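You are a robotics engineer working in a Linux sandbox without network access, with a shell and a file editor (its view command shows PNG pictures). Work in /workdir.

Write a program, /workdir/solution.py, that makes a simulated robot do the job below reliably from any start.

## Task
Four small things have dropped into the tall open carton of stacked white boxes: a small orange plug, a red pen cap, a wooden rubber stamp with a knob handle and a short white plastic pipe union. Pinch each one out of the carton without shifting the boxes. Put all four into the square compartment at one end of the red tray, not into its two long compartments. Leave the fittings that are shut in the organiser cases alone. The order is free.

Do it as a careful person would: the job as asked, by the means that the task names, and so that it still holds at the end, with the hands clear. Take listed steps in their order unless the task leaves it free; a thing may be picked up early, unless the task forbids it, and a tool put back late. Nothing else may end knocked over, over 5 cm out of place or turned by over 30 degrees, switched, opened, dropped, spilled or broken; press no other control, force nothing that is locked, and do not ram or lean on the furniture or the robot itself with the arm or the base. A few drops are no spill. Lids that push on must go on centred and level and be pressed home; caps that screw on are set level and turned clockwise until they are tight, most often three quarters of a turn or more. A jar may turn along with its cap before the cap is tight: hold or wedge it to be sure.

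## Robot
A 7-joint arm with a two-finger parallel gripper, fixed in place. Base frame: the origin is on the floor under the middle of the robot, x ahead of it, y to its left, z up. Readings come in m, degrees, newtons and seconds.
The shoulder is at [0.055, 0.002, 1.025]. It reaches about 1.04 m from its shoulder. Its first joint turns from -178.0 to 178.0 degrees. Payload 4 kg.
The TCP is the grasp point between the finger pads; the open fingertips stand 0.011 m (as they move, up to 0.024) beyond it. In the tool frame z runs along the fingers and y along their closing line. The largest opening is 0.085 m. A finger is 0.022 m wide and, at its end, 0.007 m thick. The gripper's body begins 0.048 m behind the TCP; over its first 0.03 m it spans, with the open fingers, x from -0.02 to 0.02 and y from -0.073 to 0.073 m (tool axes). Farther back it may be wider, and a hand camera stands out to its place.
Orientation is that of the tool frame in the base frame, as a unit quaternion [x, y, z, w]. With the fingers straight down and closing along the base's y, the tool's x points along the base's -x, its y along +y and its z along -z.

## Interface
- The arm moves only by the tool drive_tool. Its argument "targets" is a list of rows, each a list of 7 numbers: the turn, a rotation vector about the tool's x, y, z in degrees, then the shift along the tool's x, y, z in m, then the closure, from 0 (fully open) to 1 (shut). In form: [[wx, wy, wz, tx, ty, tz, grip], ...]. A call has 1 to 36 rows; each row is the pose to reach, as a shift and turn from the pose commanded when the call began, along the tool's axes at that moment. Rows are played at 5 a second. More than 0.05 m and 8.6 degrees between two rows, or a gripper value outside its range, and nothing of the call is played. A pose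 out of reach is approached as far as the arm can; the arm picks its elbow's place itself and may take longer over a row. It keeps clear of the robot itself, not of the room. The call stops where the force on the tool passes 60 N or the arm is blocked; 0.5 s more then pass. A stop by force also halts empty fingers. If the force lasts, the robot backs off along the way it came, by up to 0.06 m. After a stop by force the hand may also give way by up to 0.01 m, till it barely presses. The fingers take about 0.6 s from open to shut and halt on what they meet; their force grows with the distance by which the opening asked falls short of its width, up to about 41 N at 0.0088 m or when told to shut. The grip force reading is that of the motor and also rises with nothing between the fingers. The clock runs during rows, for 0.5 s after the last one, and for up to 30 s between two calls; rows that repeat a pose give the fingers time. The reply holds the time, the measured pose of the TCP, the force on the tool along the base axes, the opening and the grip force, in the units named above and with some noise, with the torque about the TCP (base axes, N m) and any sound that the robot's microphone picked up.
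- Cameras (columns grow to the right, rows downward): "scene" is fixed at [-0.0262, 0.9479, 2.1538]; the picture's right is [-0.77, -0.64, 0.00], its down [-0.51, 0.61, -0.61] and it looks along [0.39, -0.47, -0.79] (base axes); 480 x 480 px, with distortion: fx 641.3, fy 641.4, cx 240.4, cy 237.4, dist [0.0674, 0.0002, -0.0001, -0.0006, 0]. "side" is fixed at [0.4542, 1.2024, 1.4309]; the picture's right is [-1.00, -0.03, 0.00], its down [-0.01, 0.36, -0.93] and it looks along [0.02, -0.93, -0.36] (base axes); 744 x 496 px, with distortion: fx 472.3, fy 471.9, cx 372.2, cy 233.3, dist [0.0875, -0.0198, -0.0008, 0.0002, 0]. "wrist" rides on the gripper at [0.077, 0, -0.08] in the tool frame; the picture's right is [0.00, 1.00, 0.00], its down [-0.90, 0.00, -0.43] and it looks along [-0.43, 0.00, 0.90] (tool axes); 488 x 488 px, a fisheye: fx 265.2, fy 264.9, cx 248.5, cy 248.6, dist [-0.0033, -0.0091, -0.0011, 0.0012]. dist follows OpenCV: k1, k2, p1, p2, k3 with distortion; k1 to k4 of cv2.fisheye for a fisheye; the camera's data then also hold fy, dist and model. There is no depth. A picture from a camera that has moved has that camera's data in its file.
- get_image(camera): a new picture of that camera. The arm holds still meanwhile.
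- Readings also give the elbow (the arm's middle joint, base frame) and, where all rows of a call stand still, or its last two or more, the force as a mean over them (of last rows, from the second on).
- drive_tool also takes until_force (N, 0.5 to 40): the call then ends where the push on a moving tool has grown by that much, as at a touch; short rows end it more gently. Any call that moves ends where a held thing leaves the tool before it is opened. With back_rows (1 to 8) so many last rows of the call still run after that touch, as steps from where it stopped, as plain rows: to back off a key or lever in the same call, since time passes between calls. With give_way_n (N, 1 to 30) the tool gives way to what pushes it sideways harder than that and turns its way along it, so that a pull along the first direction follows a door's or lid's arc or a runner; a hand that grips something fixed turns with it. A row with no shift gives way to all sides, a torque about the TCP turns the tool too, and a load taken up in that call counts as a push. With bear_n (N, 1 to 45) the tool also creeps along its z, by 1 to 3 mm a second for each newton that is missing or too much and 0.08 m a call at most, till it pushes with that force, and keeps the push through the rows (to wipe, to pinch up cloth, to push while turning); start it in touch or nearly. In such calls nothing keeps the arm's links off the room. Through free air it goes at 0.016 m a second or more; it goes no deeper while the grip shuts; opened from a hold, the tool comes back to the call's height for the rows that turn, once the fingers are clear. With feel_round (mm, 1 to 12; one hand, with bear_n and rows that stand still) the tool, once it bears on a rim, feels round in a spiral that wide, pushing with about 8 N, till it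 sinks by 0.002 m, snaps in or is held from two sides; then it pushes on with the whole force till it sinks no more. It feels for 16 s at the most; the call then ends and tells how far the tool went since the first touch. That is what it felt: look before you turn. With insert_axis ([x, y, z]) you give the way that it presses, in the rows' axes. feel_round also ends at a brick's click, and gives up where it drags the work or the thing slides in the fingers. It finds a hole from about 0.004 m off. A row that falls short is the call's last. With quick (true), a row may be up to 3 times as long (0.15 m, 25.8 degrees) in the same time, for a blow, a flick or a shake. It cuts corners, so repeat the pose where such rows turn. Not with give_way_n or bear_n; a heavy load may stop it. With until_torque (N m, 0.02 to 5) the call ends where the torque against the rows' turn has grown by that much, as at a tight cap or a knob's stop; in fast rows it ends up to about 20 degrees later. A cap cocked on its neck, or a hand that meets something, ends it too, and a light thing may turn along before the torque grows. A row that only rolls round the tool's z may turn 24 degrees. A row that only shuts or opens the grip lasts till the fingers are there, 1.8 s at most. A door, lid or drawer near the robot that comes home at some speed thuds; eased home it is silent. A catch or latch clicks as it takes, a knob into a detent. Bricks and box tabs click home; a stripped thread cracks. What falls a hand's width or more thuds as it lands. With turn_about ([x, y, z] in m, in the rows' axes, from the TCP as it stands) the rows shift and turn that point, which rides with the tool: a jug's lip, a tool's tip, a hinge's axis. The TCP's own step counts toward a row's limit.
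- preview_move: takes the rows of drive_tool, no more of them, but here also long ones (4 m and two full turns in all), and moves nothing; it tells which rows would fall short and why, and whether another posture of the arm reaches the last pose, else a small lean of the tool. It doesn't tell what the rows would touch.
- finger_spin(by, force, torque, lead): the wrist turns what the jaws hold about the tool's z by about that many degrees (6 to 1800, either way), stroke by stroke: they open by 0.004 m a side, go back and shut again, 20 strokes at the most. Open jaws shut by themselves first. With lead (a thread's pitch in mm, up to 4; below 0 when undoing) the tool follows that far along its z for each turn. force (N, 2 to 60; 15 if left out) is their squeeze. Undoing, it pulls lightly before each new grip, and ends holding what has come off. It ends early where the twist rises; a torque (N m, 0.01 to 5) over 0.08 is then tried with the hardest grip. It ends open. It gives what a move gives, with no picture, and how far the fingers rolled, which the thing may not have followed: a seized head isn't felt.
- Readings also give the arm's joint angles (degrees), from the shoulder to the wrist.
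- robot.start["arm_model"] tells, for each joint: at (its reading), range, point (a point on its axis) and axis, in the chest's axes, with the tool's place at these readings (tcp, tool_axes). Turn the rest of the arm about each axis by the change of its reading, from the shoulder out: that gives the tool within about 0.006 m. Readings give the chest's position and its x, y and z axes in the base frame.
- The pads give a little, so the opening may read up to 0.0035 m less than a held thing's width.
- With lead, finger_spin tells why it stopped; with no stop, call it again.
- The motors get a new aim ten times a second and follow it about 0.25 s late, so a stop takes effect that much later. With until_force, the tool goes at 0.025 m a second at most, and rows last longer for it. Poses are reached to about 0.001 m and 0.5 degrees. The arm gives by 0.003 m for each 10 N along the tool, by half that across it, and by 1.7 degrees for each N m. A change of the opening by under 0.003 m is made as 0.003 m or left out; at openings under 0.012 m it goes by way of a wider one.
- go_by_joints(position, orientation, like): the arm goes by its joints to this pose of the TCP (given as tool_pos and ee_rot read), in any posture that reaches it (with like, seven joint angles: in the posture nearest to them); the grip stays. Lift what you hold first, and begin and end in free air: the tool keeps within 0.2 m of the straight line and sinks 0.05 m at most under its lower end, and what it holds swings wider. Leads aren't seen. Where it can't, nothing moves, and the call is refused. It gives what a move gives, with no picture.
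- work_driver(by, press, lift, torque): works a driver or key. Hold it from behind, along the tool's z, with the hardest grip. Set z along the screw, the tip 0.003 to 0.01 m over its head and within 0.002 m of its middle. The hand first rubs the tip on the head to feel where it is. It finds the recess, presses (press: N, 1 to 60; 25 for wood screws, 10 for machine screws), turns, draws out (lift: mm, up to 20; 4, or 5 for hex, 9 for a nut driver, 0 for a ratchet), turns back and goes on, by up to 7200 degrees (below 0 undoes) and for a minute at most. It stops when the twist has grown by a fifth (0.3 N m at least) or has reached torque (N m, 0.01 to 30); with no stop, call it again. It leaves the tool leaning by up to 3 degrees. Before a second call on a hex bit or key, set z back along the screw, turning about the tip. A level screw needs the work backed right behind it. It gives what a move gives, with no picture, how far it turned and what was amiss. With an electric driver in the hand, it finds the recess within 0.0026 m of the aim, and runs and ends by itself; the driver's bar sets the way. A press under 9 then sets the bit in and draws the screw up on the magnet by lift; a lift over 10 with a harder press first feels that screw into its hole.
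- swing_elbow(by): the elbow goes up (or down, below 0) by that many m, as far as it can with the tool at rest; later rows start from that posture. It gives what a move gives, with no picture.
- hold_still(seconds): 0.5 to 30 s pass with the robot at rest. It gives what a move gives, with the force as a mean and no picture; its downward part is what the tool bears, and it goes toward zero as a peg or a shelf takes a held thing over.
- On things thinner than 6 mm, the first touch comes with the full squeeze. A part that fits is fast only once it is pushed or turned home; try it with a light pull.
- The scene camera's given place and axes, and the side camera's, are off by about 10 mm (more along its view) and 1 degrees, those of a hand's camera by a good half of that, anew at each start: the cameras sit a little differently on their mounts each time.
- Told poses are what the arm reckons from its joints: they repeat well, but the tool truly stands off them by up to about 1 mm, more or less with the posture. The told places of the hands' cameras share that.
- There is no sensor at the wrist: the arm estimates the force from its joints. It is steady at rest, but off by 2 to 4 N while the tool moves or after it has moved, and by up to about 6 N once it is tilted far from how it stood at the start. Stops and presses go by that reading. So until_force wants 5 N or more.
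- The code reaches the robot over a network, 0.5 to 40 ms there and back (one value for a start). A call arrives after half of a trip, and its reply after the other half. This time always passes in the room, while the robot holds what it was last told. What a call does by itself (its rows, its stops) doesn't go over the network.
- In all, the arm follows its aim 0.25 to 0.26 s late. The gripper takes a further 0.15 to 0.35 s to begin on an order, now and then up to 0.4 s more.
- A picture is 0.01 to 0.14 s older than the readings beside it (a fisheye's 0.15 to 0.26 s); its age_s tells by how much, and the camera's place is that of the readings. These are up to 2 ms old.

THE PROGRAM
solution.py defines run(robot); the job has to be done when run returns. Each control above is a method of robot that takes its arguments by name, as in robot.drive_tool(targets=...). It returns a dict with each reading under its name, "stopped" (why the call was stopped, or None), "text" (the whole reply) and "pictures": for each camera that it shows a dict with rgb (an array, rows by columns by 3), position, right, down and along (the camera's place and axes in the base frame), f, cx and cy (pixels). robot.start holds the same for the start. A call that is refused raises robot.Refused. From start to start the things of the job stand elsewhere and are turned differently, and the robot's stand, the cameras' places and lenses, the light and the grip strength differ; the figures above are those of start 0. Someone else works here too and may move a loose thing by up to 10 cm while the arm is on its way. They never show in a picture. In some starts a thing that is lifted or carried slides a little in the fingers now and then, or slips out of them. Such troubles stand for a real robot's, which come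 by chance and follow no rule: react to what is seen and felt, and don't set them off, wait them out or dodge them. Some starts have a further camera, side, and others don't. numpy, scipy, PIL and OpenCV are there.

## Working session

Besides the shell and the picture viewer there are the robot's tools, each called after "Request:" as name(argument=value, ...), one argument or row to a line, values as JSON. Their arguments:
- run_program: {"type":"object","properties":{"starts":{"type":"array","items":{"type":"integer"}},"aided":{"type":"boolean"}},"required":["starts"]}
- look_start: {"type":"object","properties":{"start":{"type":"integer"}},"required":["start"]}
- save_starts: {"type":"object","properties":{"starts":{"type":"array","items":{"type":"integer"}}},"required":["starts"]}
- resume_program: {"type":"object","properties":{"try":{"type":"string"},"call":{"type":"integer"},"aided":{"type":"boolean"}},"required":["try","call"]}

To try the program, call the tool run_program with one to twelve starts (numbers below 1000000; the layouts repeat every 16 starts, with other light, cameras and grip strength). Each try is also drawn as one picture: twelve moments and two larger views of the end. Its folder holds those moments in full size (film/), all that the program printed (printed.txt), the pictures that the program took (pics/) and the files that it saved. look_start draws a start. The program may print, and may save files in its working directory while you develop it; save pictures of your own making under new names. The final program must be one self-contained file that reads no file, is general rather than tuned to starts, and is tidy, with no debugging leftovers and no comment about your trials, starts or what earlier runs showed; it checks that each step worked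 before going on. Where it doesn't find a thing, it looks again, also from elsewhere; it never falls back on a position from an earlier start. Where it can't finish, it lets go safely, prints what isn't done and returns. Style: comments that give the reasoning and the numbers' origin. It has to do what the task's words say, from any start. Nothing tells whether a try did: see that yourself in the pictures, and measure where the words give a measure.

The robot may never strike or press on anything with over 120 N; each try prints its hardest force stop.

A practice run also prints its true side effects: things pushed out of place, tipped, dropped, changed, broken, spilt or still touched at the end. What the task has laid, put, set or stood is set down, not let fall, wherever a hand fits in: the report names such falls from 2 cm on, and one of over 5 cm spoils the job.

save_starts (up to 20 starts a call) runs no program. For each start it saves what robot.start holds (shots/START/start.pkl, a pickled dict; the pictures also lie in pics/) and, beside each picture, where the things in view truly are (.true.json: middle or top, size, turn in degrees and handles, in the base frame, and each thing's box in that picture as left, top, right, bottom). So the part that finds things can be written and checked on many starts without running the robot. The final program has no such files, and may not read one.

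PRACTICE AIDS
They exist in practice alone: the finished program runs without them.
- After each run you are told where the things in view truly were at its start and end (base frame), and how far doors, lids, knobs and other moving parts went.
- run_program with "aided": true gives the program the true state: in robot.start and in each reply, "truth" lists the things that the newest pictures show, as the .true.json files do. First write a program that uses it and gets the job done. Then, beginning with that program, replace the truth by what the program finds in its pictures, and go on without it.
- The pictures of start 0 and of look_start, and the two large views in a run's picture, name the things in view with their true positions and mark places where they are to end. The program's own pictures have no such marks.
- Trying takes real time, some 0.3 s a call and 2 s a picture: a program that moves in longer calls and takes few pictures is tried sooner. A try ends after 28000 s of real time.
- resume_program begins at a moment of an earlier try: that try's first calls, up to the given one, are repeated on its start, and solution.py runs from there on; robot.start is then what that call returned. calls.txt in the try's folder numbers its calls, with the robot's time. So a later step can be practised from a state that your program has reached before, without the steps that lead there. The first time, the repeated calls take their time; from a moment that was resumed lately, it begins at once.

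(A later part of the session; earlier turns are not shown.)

```bash
cd /workdir && cat src/3_world.py src/4_plan.py
```

```text
# ------------------------------------------------------------------------------------------------- the things

@dataclass(frozen=True)
class Hold:
    """A way to take a thing between the pads."""
    z: float                # of the middle of the pinch, in the thing's frame
    width: float
    cost: float = 0.0       # of a hold that is less sure
    along: int = None       # the thing's axis along which the pads shut, or None for any line across its z
    x: float = 0.0


@dataclass(frozen=True, eq=False)
class Kind:
    """A thing turned about its z, with its foot at z = 0."""
    name: str
    profile: tuple          # (radius, z) from the foot up
    bore: float             # radius of the hole in its top, or 0
    base: tuple             # half length, half width and height of a block under it, or ()
    slack: float            # by how much the pads may turn it; the longer it is, the more room that takes
    holds: tuple

    @property
    def height(self):
        return self.profile[-1][1]

    def middle(self, frame):
        return frame.p + frame.R[:, 2] * self.height / 2

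    def shift(self, first, second):
        """How far its ends, or a corner of its base, lie apart in two frames. A half turn changes nothing."""
        ends = np.array([[0, 0, 0], [0, 0, self.height], self.base or (0, 0, 0)])
        same = [ends, ends * [-1, -1, 1]] + [[0, 0, self.height] - ends] * (self is UNION)
        return min(np.linalg.norm(first.out(ends) - second.out(other), axis=1).max() for other in same)

    @cached_property
    def solids(self):
        parts = [block([-max(r0, r1)] * 2 + [z0], [max(r0, r1)] * 2 + [z1], round=True)
                 for (r0, z0), (r1, z1) in zip(self.profile, self.profile[1:]) if z1 > z0]
        if self.base:
            parts.append(block([-self.base[0], -self.base[1], 0], self.base))
        return parts

    @cached_property
    def points(self):
        radii, heights = np.array(self.profile).T
        levels = [(np.interp(z, heights, radii), z) for z in np.arange(heights[0] + 0.004, heights[-1], 0.008)]
        foot = [(r, heights[0]) for r in np.arange(0.002, radii[0] - 0.003, 0.007)]
        parts = [tube_points(r, z, z, 0.006)[::2] for r, z in foot + levels + list(self.profile)]
        if self.base:
            parts.append(box_points([-self.base[0], -self.base[1], 0], self.base, 0.0075))
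        return np.vstack(parts)

    @cached_property
    def rests(self):
        """The frames in which it can rest with its middle over the origin of a level floor, upright first."""
        def on_its_side(low_radius, roll):
            # It rolls on its widest part near the foot and on the part near the top that touches next.
            z0 = self.base[2] if self.base else max(z for r, z in self.profile if r == low_radius)
            dip = min(np.arctan2(low_radius - r, z - z0) for r, z in self.profile if z > z0)
            lies_flat = z0 > self.height / 2
            return turn([0, np.pi / 2 + (0 if lies_flat else dip), 0]) @ yawed(roll)

        if self.base:
            axes = [np.eye(3), on_its_side(self.base[1], np.pi / 2), on_its_side(self.base[0], 0)]
        else:
            axes = [np.eye(3), on_its_side(max(r for r, z in self.profile), 0)]
            if self.profile[0][0] != self.profile[-1][0]:
                axes.append(turn([0, np.pi, 0]))
        return [Frame(np.array([*(-R[:2, 2] * self.height / 2), -(self.points @ R[2]).min()]), R) for R in axes]


def resting(kind, frame):
    """The nearest frame in which a thing that is let go lies flat, on the floor that it touches now."""
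    ups = [rest.R[2] * [sx, sy, 1] for rest in kind.rests for sx, sy in ((1, 1), (-1, -1))]
    if not kind.base:
        ups = [np.append(np.hypot(*up[:2]) * unit(frame.R[2, :2]), up[2]) for up in ups]
    axes = Rotation.align_vectors([UP], [frame.R @ max(ups, key=lambda up: up @ frame.R[2])])[0].as_matrix() @ frame.R
    low = frame.out(kind.points)[:, 2].min() - (kind.points @ axes[2]).min()
    return Frame(np.append((kind.middle(frame) - axes[:, 2] * kind.height / 2)[:2], low), axes)


# The first hold of each is the one for a thing that stands free; the others serve when it lies or is hemmed in.
PLUG = Kind("orange plug", ((0.0155, 0), (0.0155, 0.002), (0.0114, 0.002), (0.0106, 0.02)), 0.0086, (), 46 * DEG,
            (Hold(0.0165, 0.023), Hold(0.002, 0.031, 0.3), Hold(0.01, 0.02, 0.1, along=2)))
CAP = Kind("red pen cap", ((0.0086, 0), (0.0086, 0.0395), (0.0068, 0.042)), 0, (), 46 * DEG,
           (Hold(0.032, 0.018), Hold(0.021, 0.018, 0.1), Hold(0.01, 0.018, 0.2), Hold(0.021, 0.042, 0.5, along=2)))
STAMP = Kind("rubber stamp", ((0.008, 0.0205), (0.008, 0.046), (0.014, 0.0585), (0.014, 0.069), (0.0115, 0.074),
                              (0.0062, 0.078)), 0, (0.0305, 0.0145, 0.0205), 25 * DEG,
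             (Hold(0.064, 0.028), Hold(0.01, 0.061, 0.3, along=0), Hold(0.039, 0.078, 0.5, along=2),
              *[Hold(0.01, 0.029, 0.3, along=1, x=x) for x in (-0.02, 0.02)],
              *[Hold(0.01, 0.0205, 0.5, along=2, x=x) for x in (-0.028, 0.028)]))
UNION = Kind("pipe union", ((0.0191, 0), (0.0191, 0.0295), (0.0222, 0.0295), (0.0222, 0.0505), (0.0191, 0.0505),
                            (0.0191, 0.08)), 0.0143, (), 25 * DEG,
             (*[Hold(0.04 + side * z, 0.038, cost) for side in (1, -1) for z, cost in ((0.029, 0), (0.036, 0.35))],
              Hold(0.04, 0.0444, 0.2), Hold(0.04, 0.08, 0.5, along=2)))
# Low things go first: for them the hand must dip deepest into the compartment, so it has to be emptiest.
KINDS = (PLUG, CAP, STAMP, UNION)

# The tray's frame lies in the middle of its rim, with x toward the square compartment.
TRAY_HALF = (0.1815, 0.0705)
TRAY_HEIGHT, TRAY_FLOOR, DIVIDER_TOP, DIVIDER_X, DIVIDER_END = 0.0875, -0.0835, -0.0165, 0.062, 0.03
SQUARE_LOW, SQUARE_HIGH = np.array([0.066, -0.066]), np.array([0.177, 0.066])

# The carton's frame lies in the middle of its rim, with y along it. Its flaps hang down outside.
CARTON_HALF, CARTON_HEIGHT, FLAP_LENGTH = (0.136, 0.216), 0.308, 0.145


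def walls(half, depth, thickness):
    """The four walls under a rectangular rim."""
    (x, y), t = half, thickness / 2
    return ([block([s * x - t, -y - t, -depth], [s * x + t, y + t, 0]) for s in (-1, 1)]
            + [block([-x - t, s * y - t, -depth], [x + t, s * y + t, 0]) for s in (-1, 1)])


TRAY_WALLS = walls(TRAY_HALF, TRAY_HEIGHT, 0.008) + [
    block([DIVIDER_X - 0.003, -TRAY_HALF[1], TRAY_FLOOR], [DIVIDER_X + 0.003, DIVIDER_END + 0.002, DIVIDER_TOP]),
    block([-TRAY_HALF[0], -0.003, TRAY_FLOOR], [DIVIDER_X, 0.003, DIVIDER_TOP])]


def flap_hinge(side):
    """Frame on the middle of one of the carton's four sides: x points out, y along the hinge. Also half its length."""
    axes = yawed(side * np.pi / 2)
    return Frame(axes[:, 0] * CARTON_HALF[side % 2], axes), CARTON_HALF[1 - side % 2]


def flap(side, angle):
    """A flap that stands off the wall by angle, filled in down to the wall so that no finger goes behind it."""
    hinge, half = flap_hinge(side)
    return [block([-0.004, -half, -FLAP_LENGTH], [0.005, half, 0]).within(hinge @ Frame(np.zeros(3), turn([0, -a, 0])))
            for a in (angle, angle / 2)]


class World:
    """What is known of the bench."""

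    def __init__(self):
        self.tray = None        # Frame
        self.carton = None      # Frame
        self.flaps = []         # angle of each flap off its wall
        self.fill = None        # height of the packed boxes' top layer in the carton
        self.boxes = []         # Solids: the boxes stacked on that layer
        self.clutter = []       # Solids: whatever else stands on and behind the bench
        self.things = {}        # Kind: Frame

    @property
    def bench(self):
        return self.tray.p[2] - TRAY_HEIGHT

    @property
    def square(self):
        """The middle of the square compartment, half way down."""
        return self.tray.out([[*(SQUARE_LOW + SQUARE_HIGH) / 2, TRAY_FLOOR / 2]])[0]

    def floors(self):
        """The level surfaces on which things stand."""
        x, y = CARTON_HALF
        return [block([-2, -2, 0], [2, 2, self.bench]),
                block([-x, -y, -CARTON_HEIGHT], [x, y, self.fill - self.carton.p[2]]).within(self.carton),
                block([-TRAY_HALF[0], -TRAY_HALF[1], -TRAY_HEIGHT], [*TRAY_HALF, TRAY_FLOOR]).within(self.tray)]

    def fixtures(self):
        carton = walls(CARTON_HALF, CARTON_HEIGHT, 0.008) + [s for i, a in enumerate(self.flaps) for s in flap(i, a)]
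        return ([s.within(self.carton) for s in carton] + [s.within(self.tray) for s in TRAY_WALLS]
                + self.boxes + self.clutter)

    def thing_solids(self, but=None):
        return [solid.within(frame) for kind, frame in self.things.items() if kind is not but for solid in kind.solids]

    def obstacles(self, but=None):
        """Everything that stands up from the floors, save one thing."""
        return self.fixtures() + self.thing_solids(but)

    def spots(self, middle, reach):
        """Points 4 mm apart on the open parts of the floors and the boxes' tops, within reach of a middle."""
        places = grid(*[np.arange(-reach, reach, 0.004)] * 2)
        places = middle[:2] + places[np.linalg.norm(places, axis=1) < reach]
        spots = []
        for floor in self.floors() + self.boxes:
            points = np.c_[places, np.full(len(places), floor.frame.p[2] + floor.half[2])]
            spots.append(points[floor.distance(points) < 1e-4])
        spots = np.vstack(spots)
        return spots[distance_to(self.floors() + self.fixtures(), spots + 0.008 * UP, 0.01) > 0.004]

    def in_square(self, kind):
        """Whether a thing lies down in the square compartment; 4 mm allow for the error of the fits."""
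        if kind not in self.things:
            return False
        points = self.tray.into(self.things[kind].out(kind.points))
        return bool((points[:, :2] > SQUARE_LOW - 0.004).all() and (points[:, :2] < SQUARE_HIGH + 0.006).all()
                    and points[:, 2].min() < TRAY_FLOOR + 0.04)


# --------------------------------------------------------------------------------------------------- planning

ENOUGH = 0.009          # clearance beyond this gains nothing: pose and model errors add up to some 3 mm
FLOOR_GAP = 0.0025      # of the fingertips over a floor
PLAYS = (0.016, 0.01)   # by which the fingers open wider than a thing: less fits tighter spots, but needs a better aim
RELEASE_PLAY = 0.009    # by which they open to let it go
OVER_FLOOR = (0, 0.024, 0.04)   # the floor; just over the plug and the stamp's base; the most that may be left to fall
FAIR = -4               # the merit of a grasp and a set-down that each leave some 3 mm


@dataclass(frozen=True, eq=False)
class Load:
    """A thing in the fingers."""
    kind: Kind
    held: Frame             # its frame in the tool's
    width: float
    up: np.ndarray          # what was up where it rested, in its own axes

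    @property
    def release(self):
        return min(round(self.width + RELEASE_PLAY, 3), FULL_OPENING)

    @property
    def likeness(self):
        """Loads that agree in this allow the same set-downs."""
        axis = self.held.R[:, 0 if self.kind.base else 2]
        return self.width, *np.round(np.r_[self.held.R @ self.up * (20 if self.up[2] > 0.9 else 6), np.abs(axis) * 3,
                                           np.abs(self.kind.middle(self.held)) * 60])

    @cached_property
    def body(self):
        return self.held.out(self.kind.points)

    @cached_property
    def fingers(self):
        """The part of the hand that can get below the tray's rim."""
        hand = hand_points(self.release)
        return hand[hand[:, 2] > -0.118]

    @cached_property
    def rests(self):
        """The frames in which it may be let go over the origin of a floor, with the fingers above that floor."""
        kind, up, askew = self.kind, self.up, np.tan(15 * DEG)
        ups = [UP, -UP] if kind in (PLUG, UNION) else [UP]
        if up[2] < 0.9:
            # What doesn't stand may land 15 degrees askew and settle, which gives the hand more ways in.
            ups += [up + askew * side * self.held.R[axis] for axis, side in ((0, 0), (0, 1), (0, -1), (1, 1), (1, -1))]
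        elif kind is PLUG:
            # So may the plug, which tips over only at 60 degrees.
            ups.append(UP - askew * np.append(unit(self.held.R[2, :2]), 0))
        axes = [Rotation.align_vectors([UP], [u])[0].as_matrix() for u in ups if (self.held.R @ unit(u))[2] < -0.55]
        frames = [Frame(np.array([*(-R[:2, 2] * kind.height / 2), -(kind.points @ R[2]).min()]), R) for R in axes]
        return [frame for frame in frames if (frame @ self.held.inverse).out(self.fingers)[:, 2].min() > 0.001]


@dataclass(frozen=True, eq=False)
class Move:
    """A tool pose at a thing, with its clearance and its merit."""
    tool: Frame
    room: float
    merit: float


@dataclass(frozen=True, eq=False)
class Grasp(Move):
    load: Load
    span: float             # of the thing between the pads, before they turn it into line
    opening: float
    away: np.ndarray = None     # the step from here to where the hand is clear of the thing and what is round it


def tightness(room):
    """The cost of a clearance: 1 at 4 mm, and e times as much for each 3 mm less."""
    return np.exp((0.004 - room) / 0.003)


def best_first(bounds, exact, most):
    """Yield (index, value) by falling exact(index), which is worked out only where its bound asks for it."""
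    known = {}
    for index in np.argsort(-bounds)[:most]:
        while known and max(known.values()) >= bounds[index]:
            top = max(known, key=known.get)
            yield top, known.pop(top)
        value = exact(index)
        if value > -np.inf:
            known[index] = value
    yield from sorted(known.items(), key=lambda item: -item[1])


class Planner:
    def __init__(self, arm, world):
        self.arm, self.world = arm, world

    def leg(self, start, goal, step=0.012):
        """Poses along a straight line, leaning outward where the reach asks for it; None if that doesn't do."""
        (lean0, twist0), (lean1, twist1) = self.arm.lean_and_twist(start), self.arm.lean_and_twist(goal)
        swing = np.linalg.norm(lean1 - lean0) + abs(twist1 - twist0)
        share = np.linspace(0, 1, int(max(np.linalg.norm(goal.p - start.p) / step, swing / (3 * DEG))) + 2)[1:, None]
        poses = self.arm.within_reach(start.p + share * (goal.p - start.p), lean0 + share * (lean1 - lean0),
                                      twist0 + share[:, 0] * (twist1 - twist0))
        if poses is None:
            return None
        axes = np.concatenate([start.R[None], poses.R])
        jumps = Rotation.from_matrix(np.swapaxes(axes[:-1], 1, 2) @ axes[1:]).magnitude()
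        return poses if jumps.max() < 7 * DEG else None

    def room_along(self, poses, points, solids, far):
        """Clearance of the hand, what it holds, and the forearm (a 50 mm tube, with 15 mm for the elbow's drift)."""
< truncated lines 303-354 >
...le.
        lean = 0.7 * unit(toward) * np.arctan2(np.hypot(x, y), height + 0.1 - target[2])[:, None] + 18 * DEG * bearing(twist)
        tools, good = arm.leaned(p, lean, twist)
        eyes = tools.out([CAMERA_ON_TOOL])[:, 0]
        sight = np.einsum("nji,nj->ni", tools.R, unit(target - eyes))
        backward, sideways = np.arctan2(-sight[:, 0], sight[:, 2]), np.arcsin(sight[:, 1])
        good &= (backward > -8 * DEG) & (backward < 36 * DEG) & (np.abs(sideways) < 30 * DEG) & (np.hypot(x, y) <= spread)
        good &= np.linalg.norm((arm.posture(tools)[2] - arm.shoulder)[:, :2], axis=1) > 0.1
        good &= ~hidden([solid.shrunk(0.002) for solid in world.fixtures() if solid.distance(target) > 0], target, eyes)
        # Of the room little is known, so the hand stays over the ground between the robot, the carton and the tray.
        corners = grid([-1, 1], [-1, 1], [0])
        ground = ConvexHull(np.vstack([world.carton.out(corners * [*CARTON_HALF, 0])[:, :2],
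                                       world.tray.out(corners * [*np.add(TRAY_HALF, 0.1), 0])[:, :2],
                                       arm.shoulder[:2] + 0.3 * bearing(np.arange(12) * 30 * DEG)])).equations
        good &= (tools.out(points[::20])[..., :2] @ ground[:, :2].T + ground[:, 2]).max((1, 2)) < 0
        good[good] = clearance(world.obstacles(), tools[good], points[::5], 0.04) > 0.025
        if not good.any():
            return []
        tools, traits = tools[good], np.c_[unit(eyes - target), 0.15 * roll][good]
        chosen = [np.linalg.norm(traits[:, :2], axis=1).argmin()]
        while len(chosen) < min(count, len(tools)):
            chosen.append(cKDTree(traits[chosen]).query(traits)[0].argmax())
        order = [arm.tool]
        while chosen:
            order.append(tools[chosen.pop(np.linalg.norm(tools.p[chosen] - order[-1].p, axis=1).argmin())])
        return order[1:]

    def way_out(self, tool, step):
        """The straight way from a pose at a thing; None if the arm can't follow it."""
        return self.leg(tool, Frame(tool.p + step, tool.R), step=0.008)

    def lift(self, tool, points, kind, away):
        """The way out with a thing in the fingers, slanted a little if that draws it off what stands beside it."""
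        solids, ways = self.world.obstacles(but=kind), []
        for slant in [np.zeros(2)] + [r * bearing(a) for r in (0.1, 0.25) for a in np.arange(8) * np.pi / 4]:
            way = self.way_out(tool, away + away[2] * np.append(slant, 0))
            if way is not None:
                ways.append((tightness(clearance(solids, way, points, ENOUGH)).mean() + 0.2 * np.hypot(*slant), way))
        if not ways:
            raise Trouble("the arm can't lift from here")
        return min(ways, key=lambda item: item[0])[1]

    def pinches(self, kind, hold, loose):
        """The tool poses within reach that take a thing by one hold, its frames in them, and their costs.

        As a rule the pads shut square to the faces that they meet. A loose pinch may be off the middle, and askew
        so that it turns the thing into line.
        """
        thing = self.world.things[kind]
        axis, spot = thing.R[:, 2], thing.out([[hold.x, 0, hold.z]])[0]
        lean, heading, twist, aside = grid(
            np.r_[0.5, 7, 13:53:6 if loose else 3] * DEG, self.arm.azimuth(spot) + np.arange(36) * 10 * DEG,
            np.arange(0, 360, 12 if loose else 180) * DEG, [0, -0.006, 0.006] if loose else [0]).T
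        fingers = swung(lean[:, None] * bearing(heading)) @ -UP
        line = np.cross(fingers, UP if abs(axis[2]) > 0.98 else axis) if hold.along is None else thing.R[:, hold.along]
        across = unit(np.cross(line, fingers))
        axes = np.stack([across, np.cross(fingers, across), fingers], -1) @ yawed(twist)
        closing = axes[..., 1]
        square = unit(closing - np.outer(closing @ axis, axis) if hold.along is None else np.outer(closing @ line, line))
        skew = np.arccos(np.clip((closing * square).sum(1), -1, 1))
        # The spot lies 11 mm inside the tips, which is half a pad's width, or as little as 3 mm to spare the floor.
        offset = aside[:, None] * axes[..., 0] - (tip_depth(hold.width) - 0.011) * fingers
        floor = thing.out(kind.points)[:, 2].min() + (0.0025 if kind is PLUG and axis[2] > 0.9 else 0)
        tips = grid([-0.011, 0.011], np.array([-1, 1]) * (hold.width / 2 + 0.014), [tip_depth(hold.width - 0.003)])
        raised = np.maximum(floor + FLOOR_GAP - Frame(spot + offset, axes).out(tips)[..., 2].min(1), 0)
        offset += raised[:, None] * UP
        tools, off_middle = Frame(spot + offset, axes), np.abs((offset * axes[..., 0]).sum(1))
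        usable = (self.arm.reaches(tools, spare=3) & (skew < (kind.slack if loose else 12 * DEG))
                  & (np.abs(closing[:, 2]) < 0.5) & (raised * -fingers[:, 2] < 0.008) & (off_middle < 0.007))
        squared = Frame(spot, turn(unit(np.cross(closing, square)) * skew[:, None])) @ Frame(offset, axes)
        # No wider part of the thing may come between the pads.
        pad = box_points([-0.011, hold.width / 2 + 0.001, -0.015], [0.011, hold.width / 2 + 0.002, tips[0, 2]], 0.0025)
        usable[usable] = clearance(kind.solids, thing.inverse @ squared[usable], np.vstack([pad, pad * [1, -1, 1]]), 0.002) > 0
        # Better a hand that stands straight, with its last joint near the middle and its camera on the upper side.
        costs = (hold.cost + 0.3 * lean + 0.05 * np.abs(self.arm.posture(tools)[0][:, 6]) + 0.5 * np.maximum(-axes[:, 2, 0], 0)
                 + 50 * (raised + off_middle) + 2 * skew)
        return tools[usable], squared[usable].inverse @ thing, costs[usable]

    def grasps(self, kind, loose=False):
        """The clear grasps of a thing, best first."""
        thing, solids, choices = self.world.things[kind], self.world.obstacles(but=kind), []
        own = [solid.within(thing) for solid in kind.solids]
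        for hold in kind.holds:
            tools, held, costs = self.pinches(kind, hold, loose)
            x, y, z = np.abs(np.moveaxis((tools.inverse @ thing).out(kind.points) + [0, 0, 1], -1, 0))
            between = (x < 0.012) & (z < 1 + tip_depth(hold.width))
            spans = np.maximum(np.ceil((y * between).max(1, initial=0) * 1000 - 0.5) / 500, hold.width)
            for span, play in itertools.product(np.unique(spans[spans < FULL_OPENING - 0.004]), PLAYS):
                opening, rough = min(span + play, FULL_OPENING), np.where(spans == span, ENOUGH, 0)
                for every in (41, 5):
                    rough[rough > 0.001] = clearance(solids, tools[rough > 0.001], hand_points(opening)[::every], ENOUGH)
                choices += [Grasp(tools[i], rough[i], -costs[i] - tightness((opening - span) / 2),
                                  Load(kind, held[i], hold.width, thing.R[2]), span, opening)
                            for i in np.flatnonzero(rough > 0.001)]

        def merit(index):
            """The hand comes straight down if it can, or else along its fingers, as under a flap."""
            grasp, hand = choices[index], hand_points(choices[index].opening)
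            if clearance(solids + own, stacked([grasp.tool]), hand, ENOUGH)[0] < 0.0005:
                return -np.inf
            rise, back = self.clear_height(kind) - grasp.tool.p[2], grasp.tool.R[:, 2] / grasp.tool.R[2, 2]
            for away in (rise * UP, rise * back, rise * (2 * back - UP)):
                way = self.way_out(grasp.tool, away)
                if way is not None and clearance(own, way, hand, ENOUGH).min() > 0.0005:
                    room = self.room_along(stacked([grasp.tool, way]), hand, solids, ENOUGH)
                    if room > max(0.001, grasp.room / 2):
                        choices[index] = replace(grasp, room=room, merit=grasp.merit - tightness(room), away=away)
                        return choices[index].merit
            return -np.inf

        bounds = np.array([grasp.merit - tightness(grasp.room) for grasp in choices])
        return (choices[index] for index, _ in best_first(bounds, merit, 400))

    def clear_height(self, kind):
        """Where the TCP has the fingertips clear of a thing and of the rim round it."""
        thing = self.world.things[kind]
        top = thing.out(kind.points)[:, 2].max()
        for rim, half in ((self.world.carton, CARTON_HALF), (self.world.tray, TRAY_HALF)):
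            if (np.abs(rim.into(thing.p)[:2]) < np.array(half) + 0.03).all() and thing.p[2] > rim.p[2] - 0.1:
                top = max(top, rim.p[2])
        return top + 0.045

    def places(self, load, spacing, over=0.0):
        """The tool poses that put a load on (or over) the floor of the square compartment, and a rough clearance each."""
        tray, kind = self.world.tray, load.kind
        x, y, yaw = grid(*[np.arange(low + 0.012, high - 0.011, spacing) for low, high in zip(SQUARE_LOW, SQUARE_HIGH)],
                         np.arange(0, 2 * np.pi, spacing * 2000 * DEG)).T
        on_floor, found = tray @ Frame(np.c_[x, y, np.full(len(x), TRAY_FLOOR + over)], yawed(yaw)), [self.arm.tool]
        for rest in load.rests:
            tools = on_floor @ rest @ load.held.inverse
            tools = tools[self.arm.reaches(tools, spare=3)]
            found.append(tools[clearance(self.tray_limits(kind), tools, load.body[::9], 0.002) > 0.001])
        tools = stacked(found)[1:]
        tools = tools[clearance(self.tray_solids(kind), tools, load.fingers[::23], 0.002) > 0.001]
        room = np.minimum(clearance(self.tray_limits(kind), tools, load.body[::3], ENOUGH),
                          clearance(self.tray_solids(kind), tools, load.fingers[::5], ENOUGH))
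        return tools[room > 0.001], room[room > 0.001]

    def tray_solids(self, kind):
        return [solid for solid in self.world.obstacles(but=kind) if solid.distance(self.world.tray.p) < 0.45]

    def tray_limits(self, kind):
        """For a thing, the gap in the cross divider counts as a wall, so that none stands partly in a long compartment."""
        return self.tray_solids(kind) + [
            block([0, -TRAY_HALF[1], TRAY_FLOOR], [SQUARE_LOW[0], TRAY_HALF[1], DIVIDER_TOP]).within(self.world.tray)]

    def reserve(self, loads):
        """Share out the compartment among loads that come in this order; returns the space that the later ones need.

        Each load in turn moves to its best place while the others stand, from a few different beginnings.
        """
        options = [self.places(load, 0.0075) for load in loads if len(loads) > 1]
        if not options or not all(len(tools) for tools, room in options):
            return np.zeros((0, 3))
        shapes = [np.vstack([load.body[::2], load.fingers[::3]]) for load in loads]

        @lru_cache(maxsize=None)
        def crowding(mover, other, pick):
            tools, fixed = options[mover][0], options[other][0][pick]
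            first = loads[min(mover, other)]
            later = (fixed @ first.held).inverse @ tools if mover > other else (tools @ first.held).inverse @ fixed
            return tightness(clearance(first.kind.solids, later, shapes[max(mover, other)], 2 * ENOUGH))

        def cost(mover, picks, others):
            return tightness(options[mover][1]) + sum(crowding(mover, other, picks[other]) for other in others)

        random, everyone, results = np.random.default_rng(0), range(len(loads)), []
        for _ in range(2 * len(loads)):
            picks = [random.integers(len(tools)) for tools, room in options]
            for mover in np.tile(random.permutation(len(loads)), 3):
                picks[mover] = cost(mover, picks, [i for i in everyone if i != mover]).argmin()
            results.append((sum(cost(i, picks, range(i))[picks[i]] for i in everyone), picks))
        picks = min(results)[1]
        return np.vstack([options[i][0][picks[i]].out(shapes[i]) for i in everyone[1:]])

    def set_down(self, load, reserved):
        """The best pose in which to let go of a load: on the floor if it can be, or else on top of what lies there."""
        for over in OVER_FLOOR:
            move = self.best_place(load, reserved, over)
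            if move:
                return replace(move, merit=move.merit - 200 * over)
        raise Trouble(f"no room for the {load.kind.name}")

    def best_place(self, load, reserved, over):
        """The best of the places at one level, keeping clear of the reserved points as well; or None."""
        tools, rough = self.places(load, 0.005, over)
        solids, limits, hand = self.tray_solids(load.kind), self.tray_limits(load.kind), hand_points(load.release)
        # A lying thing may roll, so standing straight is preferred; so is a last joint near its middle.
        things = tools @ load.held
        extra = 0.03 * np.abs(self.arm.posture(tools)[0][:, 6]) + 0.3 * (np.abs(things.R[:, 2, 2]) < 0.99)
        if len(reserved):
            extra += np.minimum(tightness(clearance(load.kind.solids, things.inverse, reserved, 2 * ENOUGH)), 4)
        rooms = {}

        def merit(index):
            rooms[index] = min(clearance(solids, tools[index:index + 1], hand, ENOUGH)[0],
                               clearance(limits, tools[index:index + 1], load.body, ENOUGH)[0])
            return -tightness(rooms[index]) - extra[index] if rooms[index] > 0 else -np.inf

        for index, value in itertools.islice(best_first(-tightness(rough) - extra, merit, 1000), 40):
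            way = self.way_out(tools[index], (TRAY_HEIGHT + 0.02) * UP)
            if way is not None and self.room_along(way, np.vstack([hand, load.body]), solids, ENOUGH) > rooms[index] - 0.0015:
                return Move(tools[index], rooms[index], value)
        return None

    def pick(self, kind, later):
        """The best grasp that also lets the hand into the compartment, and the space to keep for the later kinds."""
        coming = [grasp.load for other in later for grasp in itertools.islice(self.grasps(other), 1)]
        best, total, reserved = None, -np.inf, None
        for loose in (False, True):
            tried = set()
            for grasp in self.grasps(kind, loose):
                if len(tried) >= (10 if total > FAIR else 20) or total > grasp.merit - 0.6:
                    break
                if grasp.load.likeness in tried:
                    continue
                tried.add(grasp.load.likeness)
                reserved = self.reserve([grasp.load] + coming) if reserved is None else reserved
                try:
                    merit = grasp.merit + self.set_down(grasp.load, reserved).merit
                except Trouble:
                    continue
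                if merit > total:
                    best, total = grasp, merit
            if total > FAIR:
                break
        if best is None:
            raise Trouble(f"no clear grasp for the {kind.name}" if reserved is None else f"no room for the {kind.name}")
        return best, reserved
```

```bash
cd /workdir && cat dev/lg.sh dev/tail.py dev/sabo.py dev/build.sh dev/ed.py; ls runs
```

```text
#!/bin/sh
# compact log: lg.sh RUN FROM TO
awk -v a=$2 -v b=$3 '/^[0-9]/{n=$1} n>=a&&n<=b' /workdir/runs/$1/log.txt | grep -v -E 'settle.* fit (-|0\.[01]|0\.2[0-4])|tour go|picture [0-9]+ .*tour' | sed -E 's/drive_tool //; s/ +/ /g; s/; the commanded.*//; s/ [0-9.]+s$//' | cut -c1-${4:-170}


import pickle, time, sys, traceback
_run = run
class Rec:
    def __init__(s,robot):
        s.r=robot;s.start=robot.start;s.Refused=robot.Refused;s.log=[];s.state=robot.start;s.f=open('log.txt','w');s.n=0;s.job=None;s.t0=time.time()
    def say(s,*a): print(*a,file=s.f,flush=True)
    def __getattr__(s,n):
        def call(**k):
            r=getattr(s.r,n)(**k);s.n+=1;tag=[f.name for f in traceback.extract_stack()[:-1] if hasattr(Job,f.name) and f.name not in('work','look','travel','transfer','cross','go_off')]
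            if n=='get_image':
                s.log.append(dict(r,tag=' '.join(tag),call=s.n,world=snap(s.job),state={a:b for a,b in s.state.items() if a not in('pictures','truth')}));s.say(s.n,'picture',len(s.log)-1,*tag)
            else:
                s.state=r;s.say(s.n,*tag,n,len(k.get('targets',[])),k.get('until_force',''),'t',r['time_s'],r['tool_pos'],'F',r['wrist_force'],'w',r['gripper_width'],r['grip_force'],'q',np.round(r['joint angles']).astype(int).tolist(),r['stopped'] or '',*[l for l in r['text'].split('\n') if ':' not in l[:16] or 'sound' in l][1:2])
            return r
        return call
def snap(j):
    w=j.world;F=lambda f:None if f is None else (f.p,f.R)
    return dict(mount=F(j.mount),tray=F(w.tray),carton=F(w.carton),flaps=list(w.flaps),fill=w.fill,boxes=[(F(b.frame),b.half,b.round) for b in w.boxes],clutter=[(F(b.frame),b.half,b.round) for b in w.clutter],things={k.name:F(f) for k,f in w.things.items()},load=j.load and (j.load.kind.name,F(j.load.held),j.load.width))
def run(robot):
    np.set_printoptions(precision=4,suppress=True,linewidth=200)
    rec=Rec(robot);G=globals();init=Job.__init__
    def _init(s,r): init(s,r);rec.job=s
    Job.__init__=_init
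    def trace(owner,name,show):
        f=owner[name] if isinstance(owner,dict) else getattr(owner,name)
        def g(*a,**k):
            t=time.time();r=f(*a,**k);rec.say('     ',name,show(a,r),'%.1fs'%(time.time()-t));return r
        owner.__setitem__(name,g) if isinstance(owner,dict) else setattr(owner,name,g)
    trace(G,'settle',lambda a,r:f'{a[0].name} {len(a[2])}v {a[0].middle(r[0])} up {r[0].R[2,2]:.2f} moved {np.linalg.norm(a[0].middle(r[0])-a[0].middle(a[1]))*1000:.1f} fit {r[1]:.2f}')
    trace(G,'find_thing',lambda a,r:f'{a[0].name} {r[1]:.2f}')
    trace(G,'best_fit',lambda a,r:f'{r[0] and r[0].p} {r[1]:.2f}')
    trace(G,'calibrate',lambda a,r:f'{r[0].p} {len(r[1])}')
    trace(G,'find_clutter',lambda a,r:len(r));trace(G,'find_boxes',lambda a,r:len(r));trace(G,'find_flaps',lambda a,r:np.degrees(r));trace(G,'find_fill',lambda a,r:r)
    L=lambda p,m:'lean %d twist %d room %.1f'%(round(np.linalg.norm(p.arm.lean_and_twist(m.tool)[0])/DEG),round(wrap(p.arm.lean_and_twist(m.tool)[1]-p.arm.azimuth(m.tool.p))/DEG),float(m.room)*1000)
    trace(Planner,'pick',lambda a,r:a[1].name+' '+L(a[0],r[0])+f' w {r[0].load.width} span {r[0].span} away {r[0].away}')
    sd=Planner.set_down
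    def _sd(s,*a):
        r=sd(s,*a)
        if sys._getframe(1).f_code.co_name!='pick':rec.say('      set_down',L(s,r),r.tool.p,'merit %.1f up %.2f'%(r.merit,(r.tool@a[0].held).R[2,2]))
        return r
    Planner.set_down=_sd
    G['print']=lambda *a,**k:(__import__('builtins').print(*a,**k),None if k else rec.say('##',*a))
    try: _run(rec)
    finally:
        pickle.dump(dict(log=rec.log,start=robot.start,world=snap(rec.job)),open('log.pkl','wb'));rec.say('real',round(time.time()-rec.t0),'cpu',round(time.process_time()),'MB',__import__('resource').getrusage(0).ru_maxrss//1024)

# ---- dev only: open the fingers at a chosen moment of a carry, to get real dropped things to practise on
_rng=np.random.default_rng();_plan={};_Rec=Rec
class Rec(_Rec):
    def drive_tool(s,**k):
        call=_Rec.__getattr__(s,'drive_tool');j=s.job
        if j is None or j.load is None or k['targets'][0][:6]==[0]*6:return call(**k)
        n=j.load.kind.name
        if n not in _plan:_plan[n]=(_rng.choice(['none','lift','transit','square'],p=PHASES),_rng.random())
        phase,u=_plan[n];T=np.array(k['targets']);tool=j.arm.tool;P=tool.out(T[:,3:6]);o=j.grasp.tool.p;sq=j.world.square
        d=np.linalg.norm((P-o)[:,:2],axis=1)/np.linalg.norm((sq-o)[:2])
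        hit={'none':d<0,'done':d<0,'lift':(P[:,2]-o[2]>.03+.06*u)|(d>.1),'transit':d>.15+.65*u,'square':(d>.8)&(P[:,2]<sq[2]+.03+.3*u)}[phase]
        if not hit.any():return call(**k)
        i=hit.argmax();_plan[n]=('done',0);w=max(0,T[0,6]-.3);s.say('#### drop',n,phase,P[i]);
        rows=T[:i+4].copy();rows[max(0,i-1):,6]=w;call(targets=rows.tolist()[:36]);r=call(targets=[[0]*6+[T[0,6]]]*4)
        return dict(r,stopped='stopped in row 1: the held thing left the tool')
PHASES=[.35,.2,.3,.15]
#!/bin/sh
cd /workdir; cat src/[1-9]*.py > solution.py; [ "$1" = final ] || cat dev/tail.py >> solution.py; [ "$1" = sabo ] && cat dev/sabo.py >> solution.py
python -m py_compile solution.py && wc -l solution.py
def sub(f,a,b):
    f='/workdir/src/'+f;s=open(f).read();assert s.count(a)==1,(f,a,s.count(a));open(f,'w').write(s.replace(a,b))
def between(f,a,b,new):
    f='/workdir/src/'+f;s=open(f).read();i=s.index(a);j=s.index(b,i) if b else len(s);open(f,'w').write(s[:i]+new+s[j:])
002_start0
003_start0
003_start10
003_start3
003_start5
003_start6
003_start9
004_start0
004_start3
005_start1
005_start2
005_start4
005_start5
005_start6
005_start7
005_start8
005_start9
006_start0
006_start10
006_start11
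006_start5
007_start17
007_start18
007_start19
007_start20
007_start22
007_start23
007_start24
007_start25
008_start12
008_start13
008_start14
008_start15
008_start18
008_start20
```

```bash
cd /workdir && sed -n 105,165p src/4_plan.py
```

```text
        jumps = Rotation.from_matrix(np.swapaxes(axes[:-1], 1, 2) @ axes[1:]).magnitude()
        return poses if jumps.max() < 7 * DEG else None

    def room_along(self, poses, points, solids, far):
        """Clearance of the hand, what it holds, and the forearm (a 50 mm tube, with 15 mm for the elbow's drift)."""
        _, elbow, wrist = self.arm.posture(poses)
        forearm = wrist[:, None] + np.linspace(0.1, 1, 10)[:, None] * (elbow - wrist)[:, None]
        return min(clearance(solids, poses, points, far).min(), distance_to(solids, forearm, far + 0.065).min() - 0.065)

    def route(self, start, goal, points, solids):
        """Legs from start to goal: straight if that is clear, else up, across and down, stepping aside if need be."""
        ends = self.room_along(stacked([start, goal]), points, solids, 0.025)
        top = max(start.p[2], goal.p[2])
        asides = [np.zeros(3)] + [r * np.array([*bearing(a), 0]) for r in (0.04, 0.08) for a in np.arange(8) * np.pi / 4]
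        checked = {}

        def clear_leg(a, b, need):
            key = (a.p.tobytes(), a.R.tobytes(), b.p.tobytes(), b.R.tobytes())
            if key not in checked:
                poses = self.leg(a, b)
                checked[key] = poses, -1 if poses is None else self.room_along(poses, points, solids, 0.025)
            return checked[key][0] if checked[key][1] >= need else None

        def way_up(end, z, need, downward):
            for aside in asides:
                corners = [Frame(end.p + aside, end.R), Frame(np.array([*(end.p + aside)[:2], z]), end.R)]
                lean, twist = self.arm.lean_and_twist(end)
                corners = self.arm.within_reach(np.array([c.p for c in corners]), lean, twist)
                if corners is None:
                    continue
                pairs = [(a, b) for a, b in ((end, corners[0]), (corners[0], corners[1]))
                         if np.linalg.norm(a.p - b.p) > 0.002]
                legs = [clear_leg(*(pair[::-1] if downward else pair), need) for pair in pairs]
                if all(leg is not None for leg in legs):
                    return legs[::-1] if downward else legs, corners[1]
            return None, None

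        for wish in (0.02, 0.012, 0.006):
            need = np.clip(ends - 0.001, 0.001, wish)
            straight = clear_leg(start, goal, need)
            if straight is not None:
                return [straight]
            for z in np.arange(top, max(top, self.world.carton.p[2] + 0.2) + 0.01, 0.025):
                rise, first = way_up(start, z, need, False)
                fall, last = way_up(goal, z, need, True)
                across = None if rise is None or fall is None else clear_leg(first, last, need)
                if across is not None:
                    return rise + [across] + fall
        raise Trouble("no clear way for the hand")

    def vantages(self, target, count, height, spread, points):
        """Poses at one height that show a target from sides as different as can be, in a short order."""
        arm, world = self.arm, self.world
        x, y, roll = grid(*[np.linspace(-spread, spread, 11)] * 2, np.array([-35, 0, 35]) * DEG).T
        p = np.c_[target[0] + x, target[1] + y, np.full(len(x), height)]
        twist, toward = arm.azimuth(p) + roll, -np.c_[x, y]
        # The camera looks back at the fingers by 25 degrees, and the target belongs a little over the picture's middle.
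        lean = 0.7 * unit(toward) * np.arctan2(np.hypot(x, y), height + 0.1 - target[2])[:, None] + 18 * DEG * bearing(twist)
        tools, good = arm.leaned(p, lean, twist)
        eyes = tools.out([CAMERA_ON_TOOL])[:, 0]
        sight = np.einsum("nji,nj->ni", tools.R, unit(target - eyes))
```

```bash
cd /workdir && grep -c "" runs/008_start14/log.txt; grep -n "joints allow\|##" runs/008_start14/log.txt | cut -c1-260 | head -50
```

```text
573
9:9 survey sweep drive_tool 11  t 14.3 [0.1155, 0.3459, 1.4048] F [-1.3, -1.9, -0.6] w 0.0851 0.0 q [58, -22, -8, 77, -14, 74, 11]  joints allow a turn about the tool's z of: [10.0, 0.0]
11:11 survey sweep drive_tool 9  t 15.3 [0.1359, 0.3628, 1.3989] F [-0.9, -1.3, -0.4] w 0.0851 0.0 q [61, -17, -7, 73, -10, 75, 22]  joints allow a turn about the tool's z of: [0.0, -200.0]
22:19 survey inspect tour go drive_tool 12  t 35.1 [0.3824, 0.3029, 1.3677] F [-1.2, -1.1, 0.8] w 0.0851 0.0 q [176, -12, 96, 53, 43, 102, 7]  joints allow a turn about the tool's z of: [180.0, -170.0]
24:21 survey inspect tour go drive_tool 14  t 35.9 [0.3834, 0.3029, 1.367] F [-0.7, -1.1, 0.8] w 0.0851 0.2 q [175, -13, 92, 53, 45, 103, 5]  joints allow a turn about the tool's z of: [180.0, -170.0]
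26:23 survey inspect tour go drive_tool 14  t 36.7 [0.3863, 0.3024, 1.3683] F [-0.4, -1.0, 0.2] w 0.0851 0.0 q [175, -14, 90, 53, 48, 103, 3]  joints allow a turn about the tool's z of: [180.0, -170.0]
28:25 survey inspect tour go drive_tool 12  t 38.5 [0.4959, 0.2587, 1.3574] F [0.4, -0.9, 0.1] w 0.0851 0.1 q [176, -23, 97, 43, 50, 103, 13]  joints allow a turn about the tool's z of: [190.0, -160.0]
31:28 survey inspect tour go drive_tool 12  t 40.6 [0.5318, 0.2207, 1.3545] F [-0.5, -0.1, -0.2] w 0.0851 0.1 q [176, -26, 98, 36, 53, 107, 2]  joints allow a turn about the tool's z of: [170.0, -170.0]
52:49 survey inspect tour go drive_tool 11  t 70.1 [0.3186, 0.2438, 1.3052] F [0.7, -0.9, 0.2] w 0.0851 0.1 q [109, 34, 145, 74, -54, 118, 20]  joints allow a turn about the tool's z of: [190.0, 0.0]
55:52 survey inspect tour go drive_tool 15  t 71.7 [0.3189, 0.2435, 1.3053] F [0.7, -0.9, 0.3] w 0.0851 0.0 q [109, 34, 145, 74, -54, 118, 20]  joints allow a turn about the tool's z of: [190.0, 0.0]
58:55 survey inspect tour go drive_tool 23  t 73.3 [0.3189, 0.2435, 1.3053] F [0.7, -0.9, 0.3] w 0.0851 0.0 q [109, 34, 145, 74, -54, 118, 20]  joints allow a turn about the tool's z of: [190.0, 0.0]
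61:58 survey inspect tour go drive_tool 15  t 74.9 [0.3189, 0.2435, 1.3053] F [0.6, -1.0, 0.3] w 0.0851 0.1 q [109, 34, 145, 74, -54, 118, 20]  joints allow a turn about the tool's z of: [190.0, 0.0]
64:61 survey inspect tour go drive_tool 1  t 76.5 [0.3189, 0.2435, 1.3053] F [0.7, -1.0, 0.2] w 0.0851 0.0 q [109, 34, 145, 74, -54, 118, 20]  joints allow a turn about the tool's z of: [190.0, 0.0]
65:62 survey inspect tour go drive_tool 10  t 77.2 [0.3189, 0.2435, 1.3053] F [0.6, -0.9, 0.3] w 0.0851 0.0 q [109, 34, 145, 74, -54, 118, 20]  joints allow a turn about the tool's z of: [190.0, 0.0]
66:## row 1 steps farther than a row can; nothing moved; looking from elsewhere
67:63 survey sweep drive_tool 16  t 78.0 [0.3189, 0.2435, 1.3053] F [0.6, -1.1, 0.3] w 0.0851 0.1 q [109, 34, 145, 74, -54, 118, 20]  joints allow a turn about the tool's z of: [190.0, 0.0]
70:66 survey sweep drive_tool 20  t 79.6 [0.3189, 0.2435, 1.3053] F [0.6, -1.0, 0.3] w 0.0851 0.1 q [109, 34, 145, 74, -54, 118, 20]  joints allow a turn about the tool's z of: [190.0, 0.0]
73:69 survey sweep drive_tool 26  t 81.2 [0.3189, 0.2435, 1.3053] F [0.6, -1.0, 0.3] w 0.0851 0.0 q [109, 34, 145, 74, -54, 118, 20]  joints allow a turn about the tool's z of: [190.0, 0.0]
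76:72 survey sweep drive_tool 23  t 82.8 [0.3189, 0.2435, 1.3053] F [0.7, -1.0, 0.4] w 0.0851 0.1 q [109, 34, 145, 74, -54, 118, 20]  joints allow a turn about the tool's z of: [190.0, 0.0]
79:75 survey sweep drive_tool 14  t 84.4 [0.3189, 0.2435, 1.3053] F [0.8, -1.0, 0.3] w 0.0851 0.0 q [109, 34, 145, 74, -54, 118, 20]  joints allow a turn about the tool's z of: [190.0, 0.0]
82:78 survey sweep drive_tool 6  t 86.0 [0.3189, 0.2435, 1.3053] F [0.8, -0.9, 0.3] w 0.0851 0.0 q [109, 34, 145, 74, -54, 118, 20]  joints allow a turn about the tool's z of: [190.0, 0.0]
85:81 survey sweep drive_tool 13  t 87.6 [0.3189, 0.2435, 1.3053] F [0.8, -1.0, 0.2] w 0.0851 0.0 q [109, 34, 145, 74, -54, 118, 20]  joints allow a turn about the tool's z of: [190.0, 0.0]
176:## the fingers didn't shut on the orange plug; looking again
239:## the fingers didn't shut on the orange plug; looking again
300:## the fingers didn't shut on the orange plug; looking again
331:#### drop red pen cap transit [0.4018 0.3633 1.259 ]
335:## the red pen cap slipped; looking again
358:## no clear way for the hand; looking again
379:## no clear way for the hand; looking again
458:## the fingers didn't shut on the orange plug; looking again
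482:## the fingers didn't shut on the orange plug; looking again
506:## the fingers didn't shut on the orange plug; looking again
540:## no clear way for the hand; looking again
566:## the hand was stopped on its way down to the red pen cap; looking again
568:## no clear way for the hand; looking again
570:## no clear way for the hand; looking again
572:## Not in the square compartment: red pen cap
```

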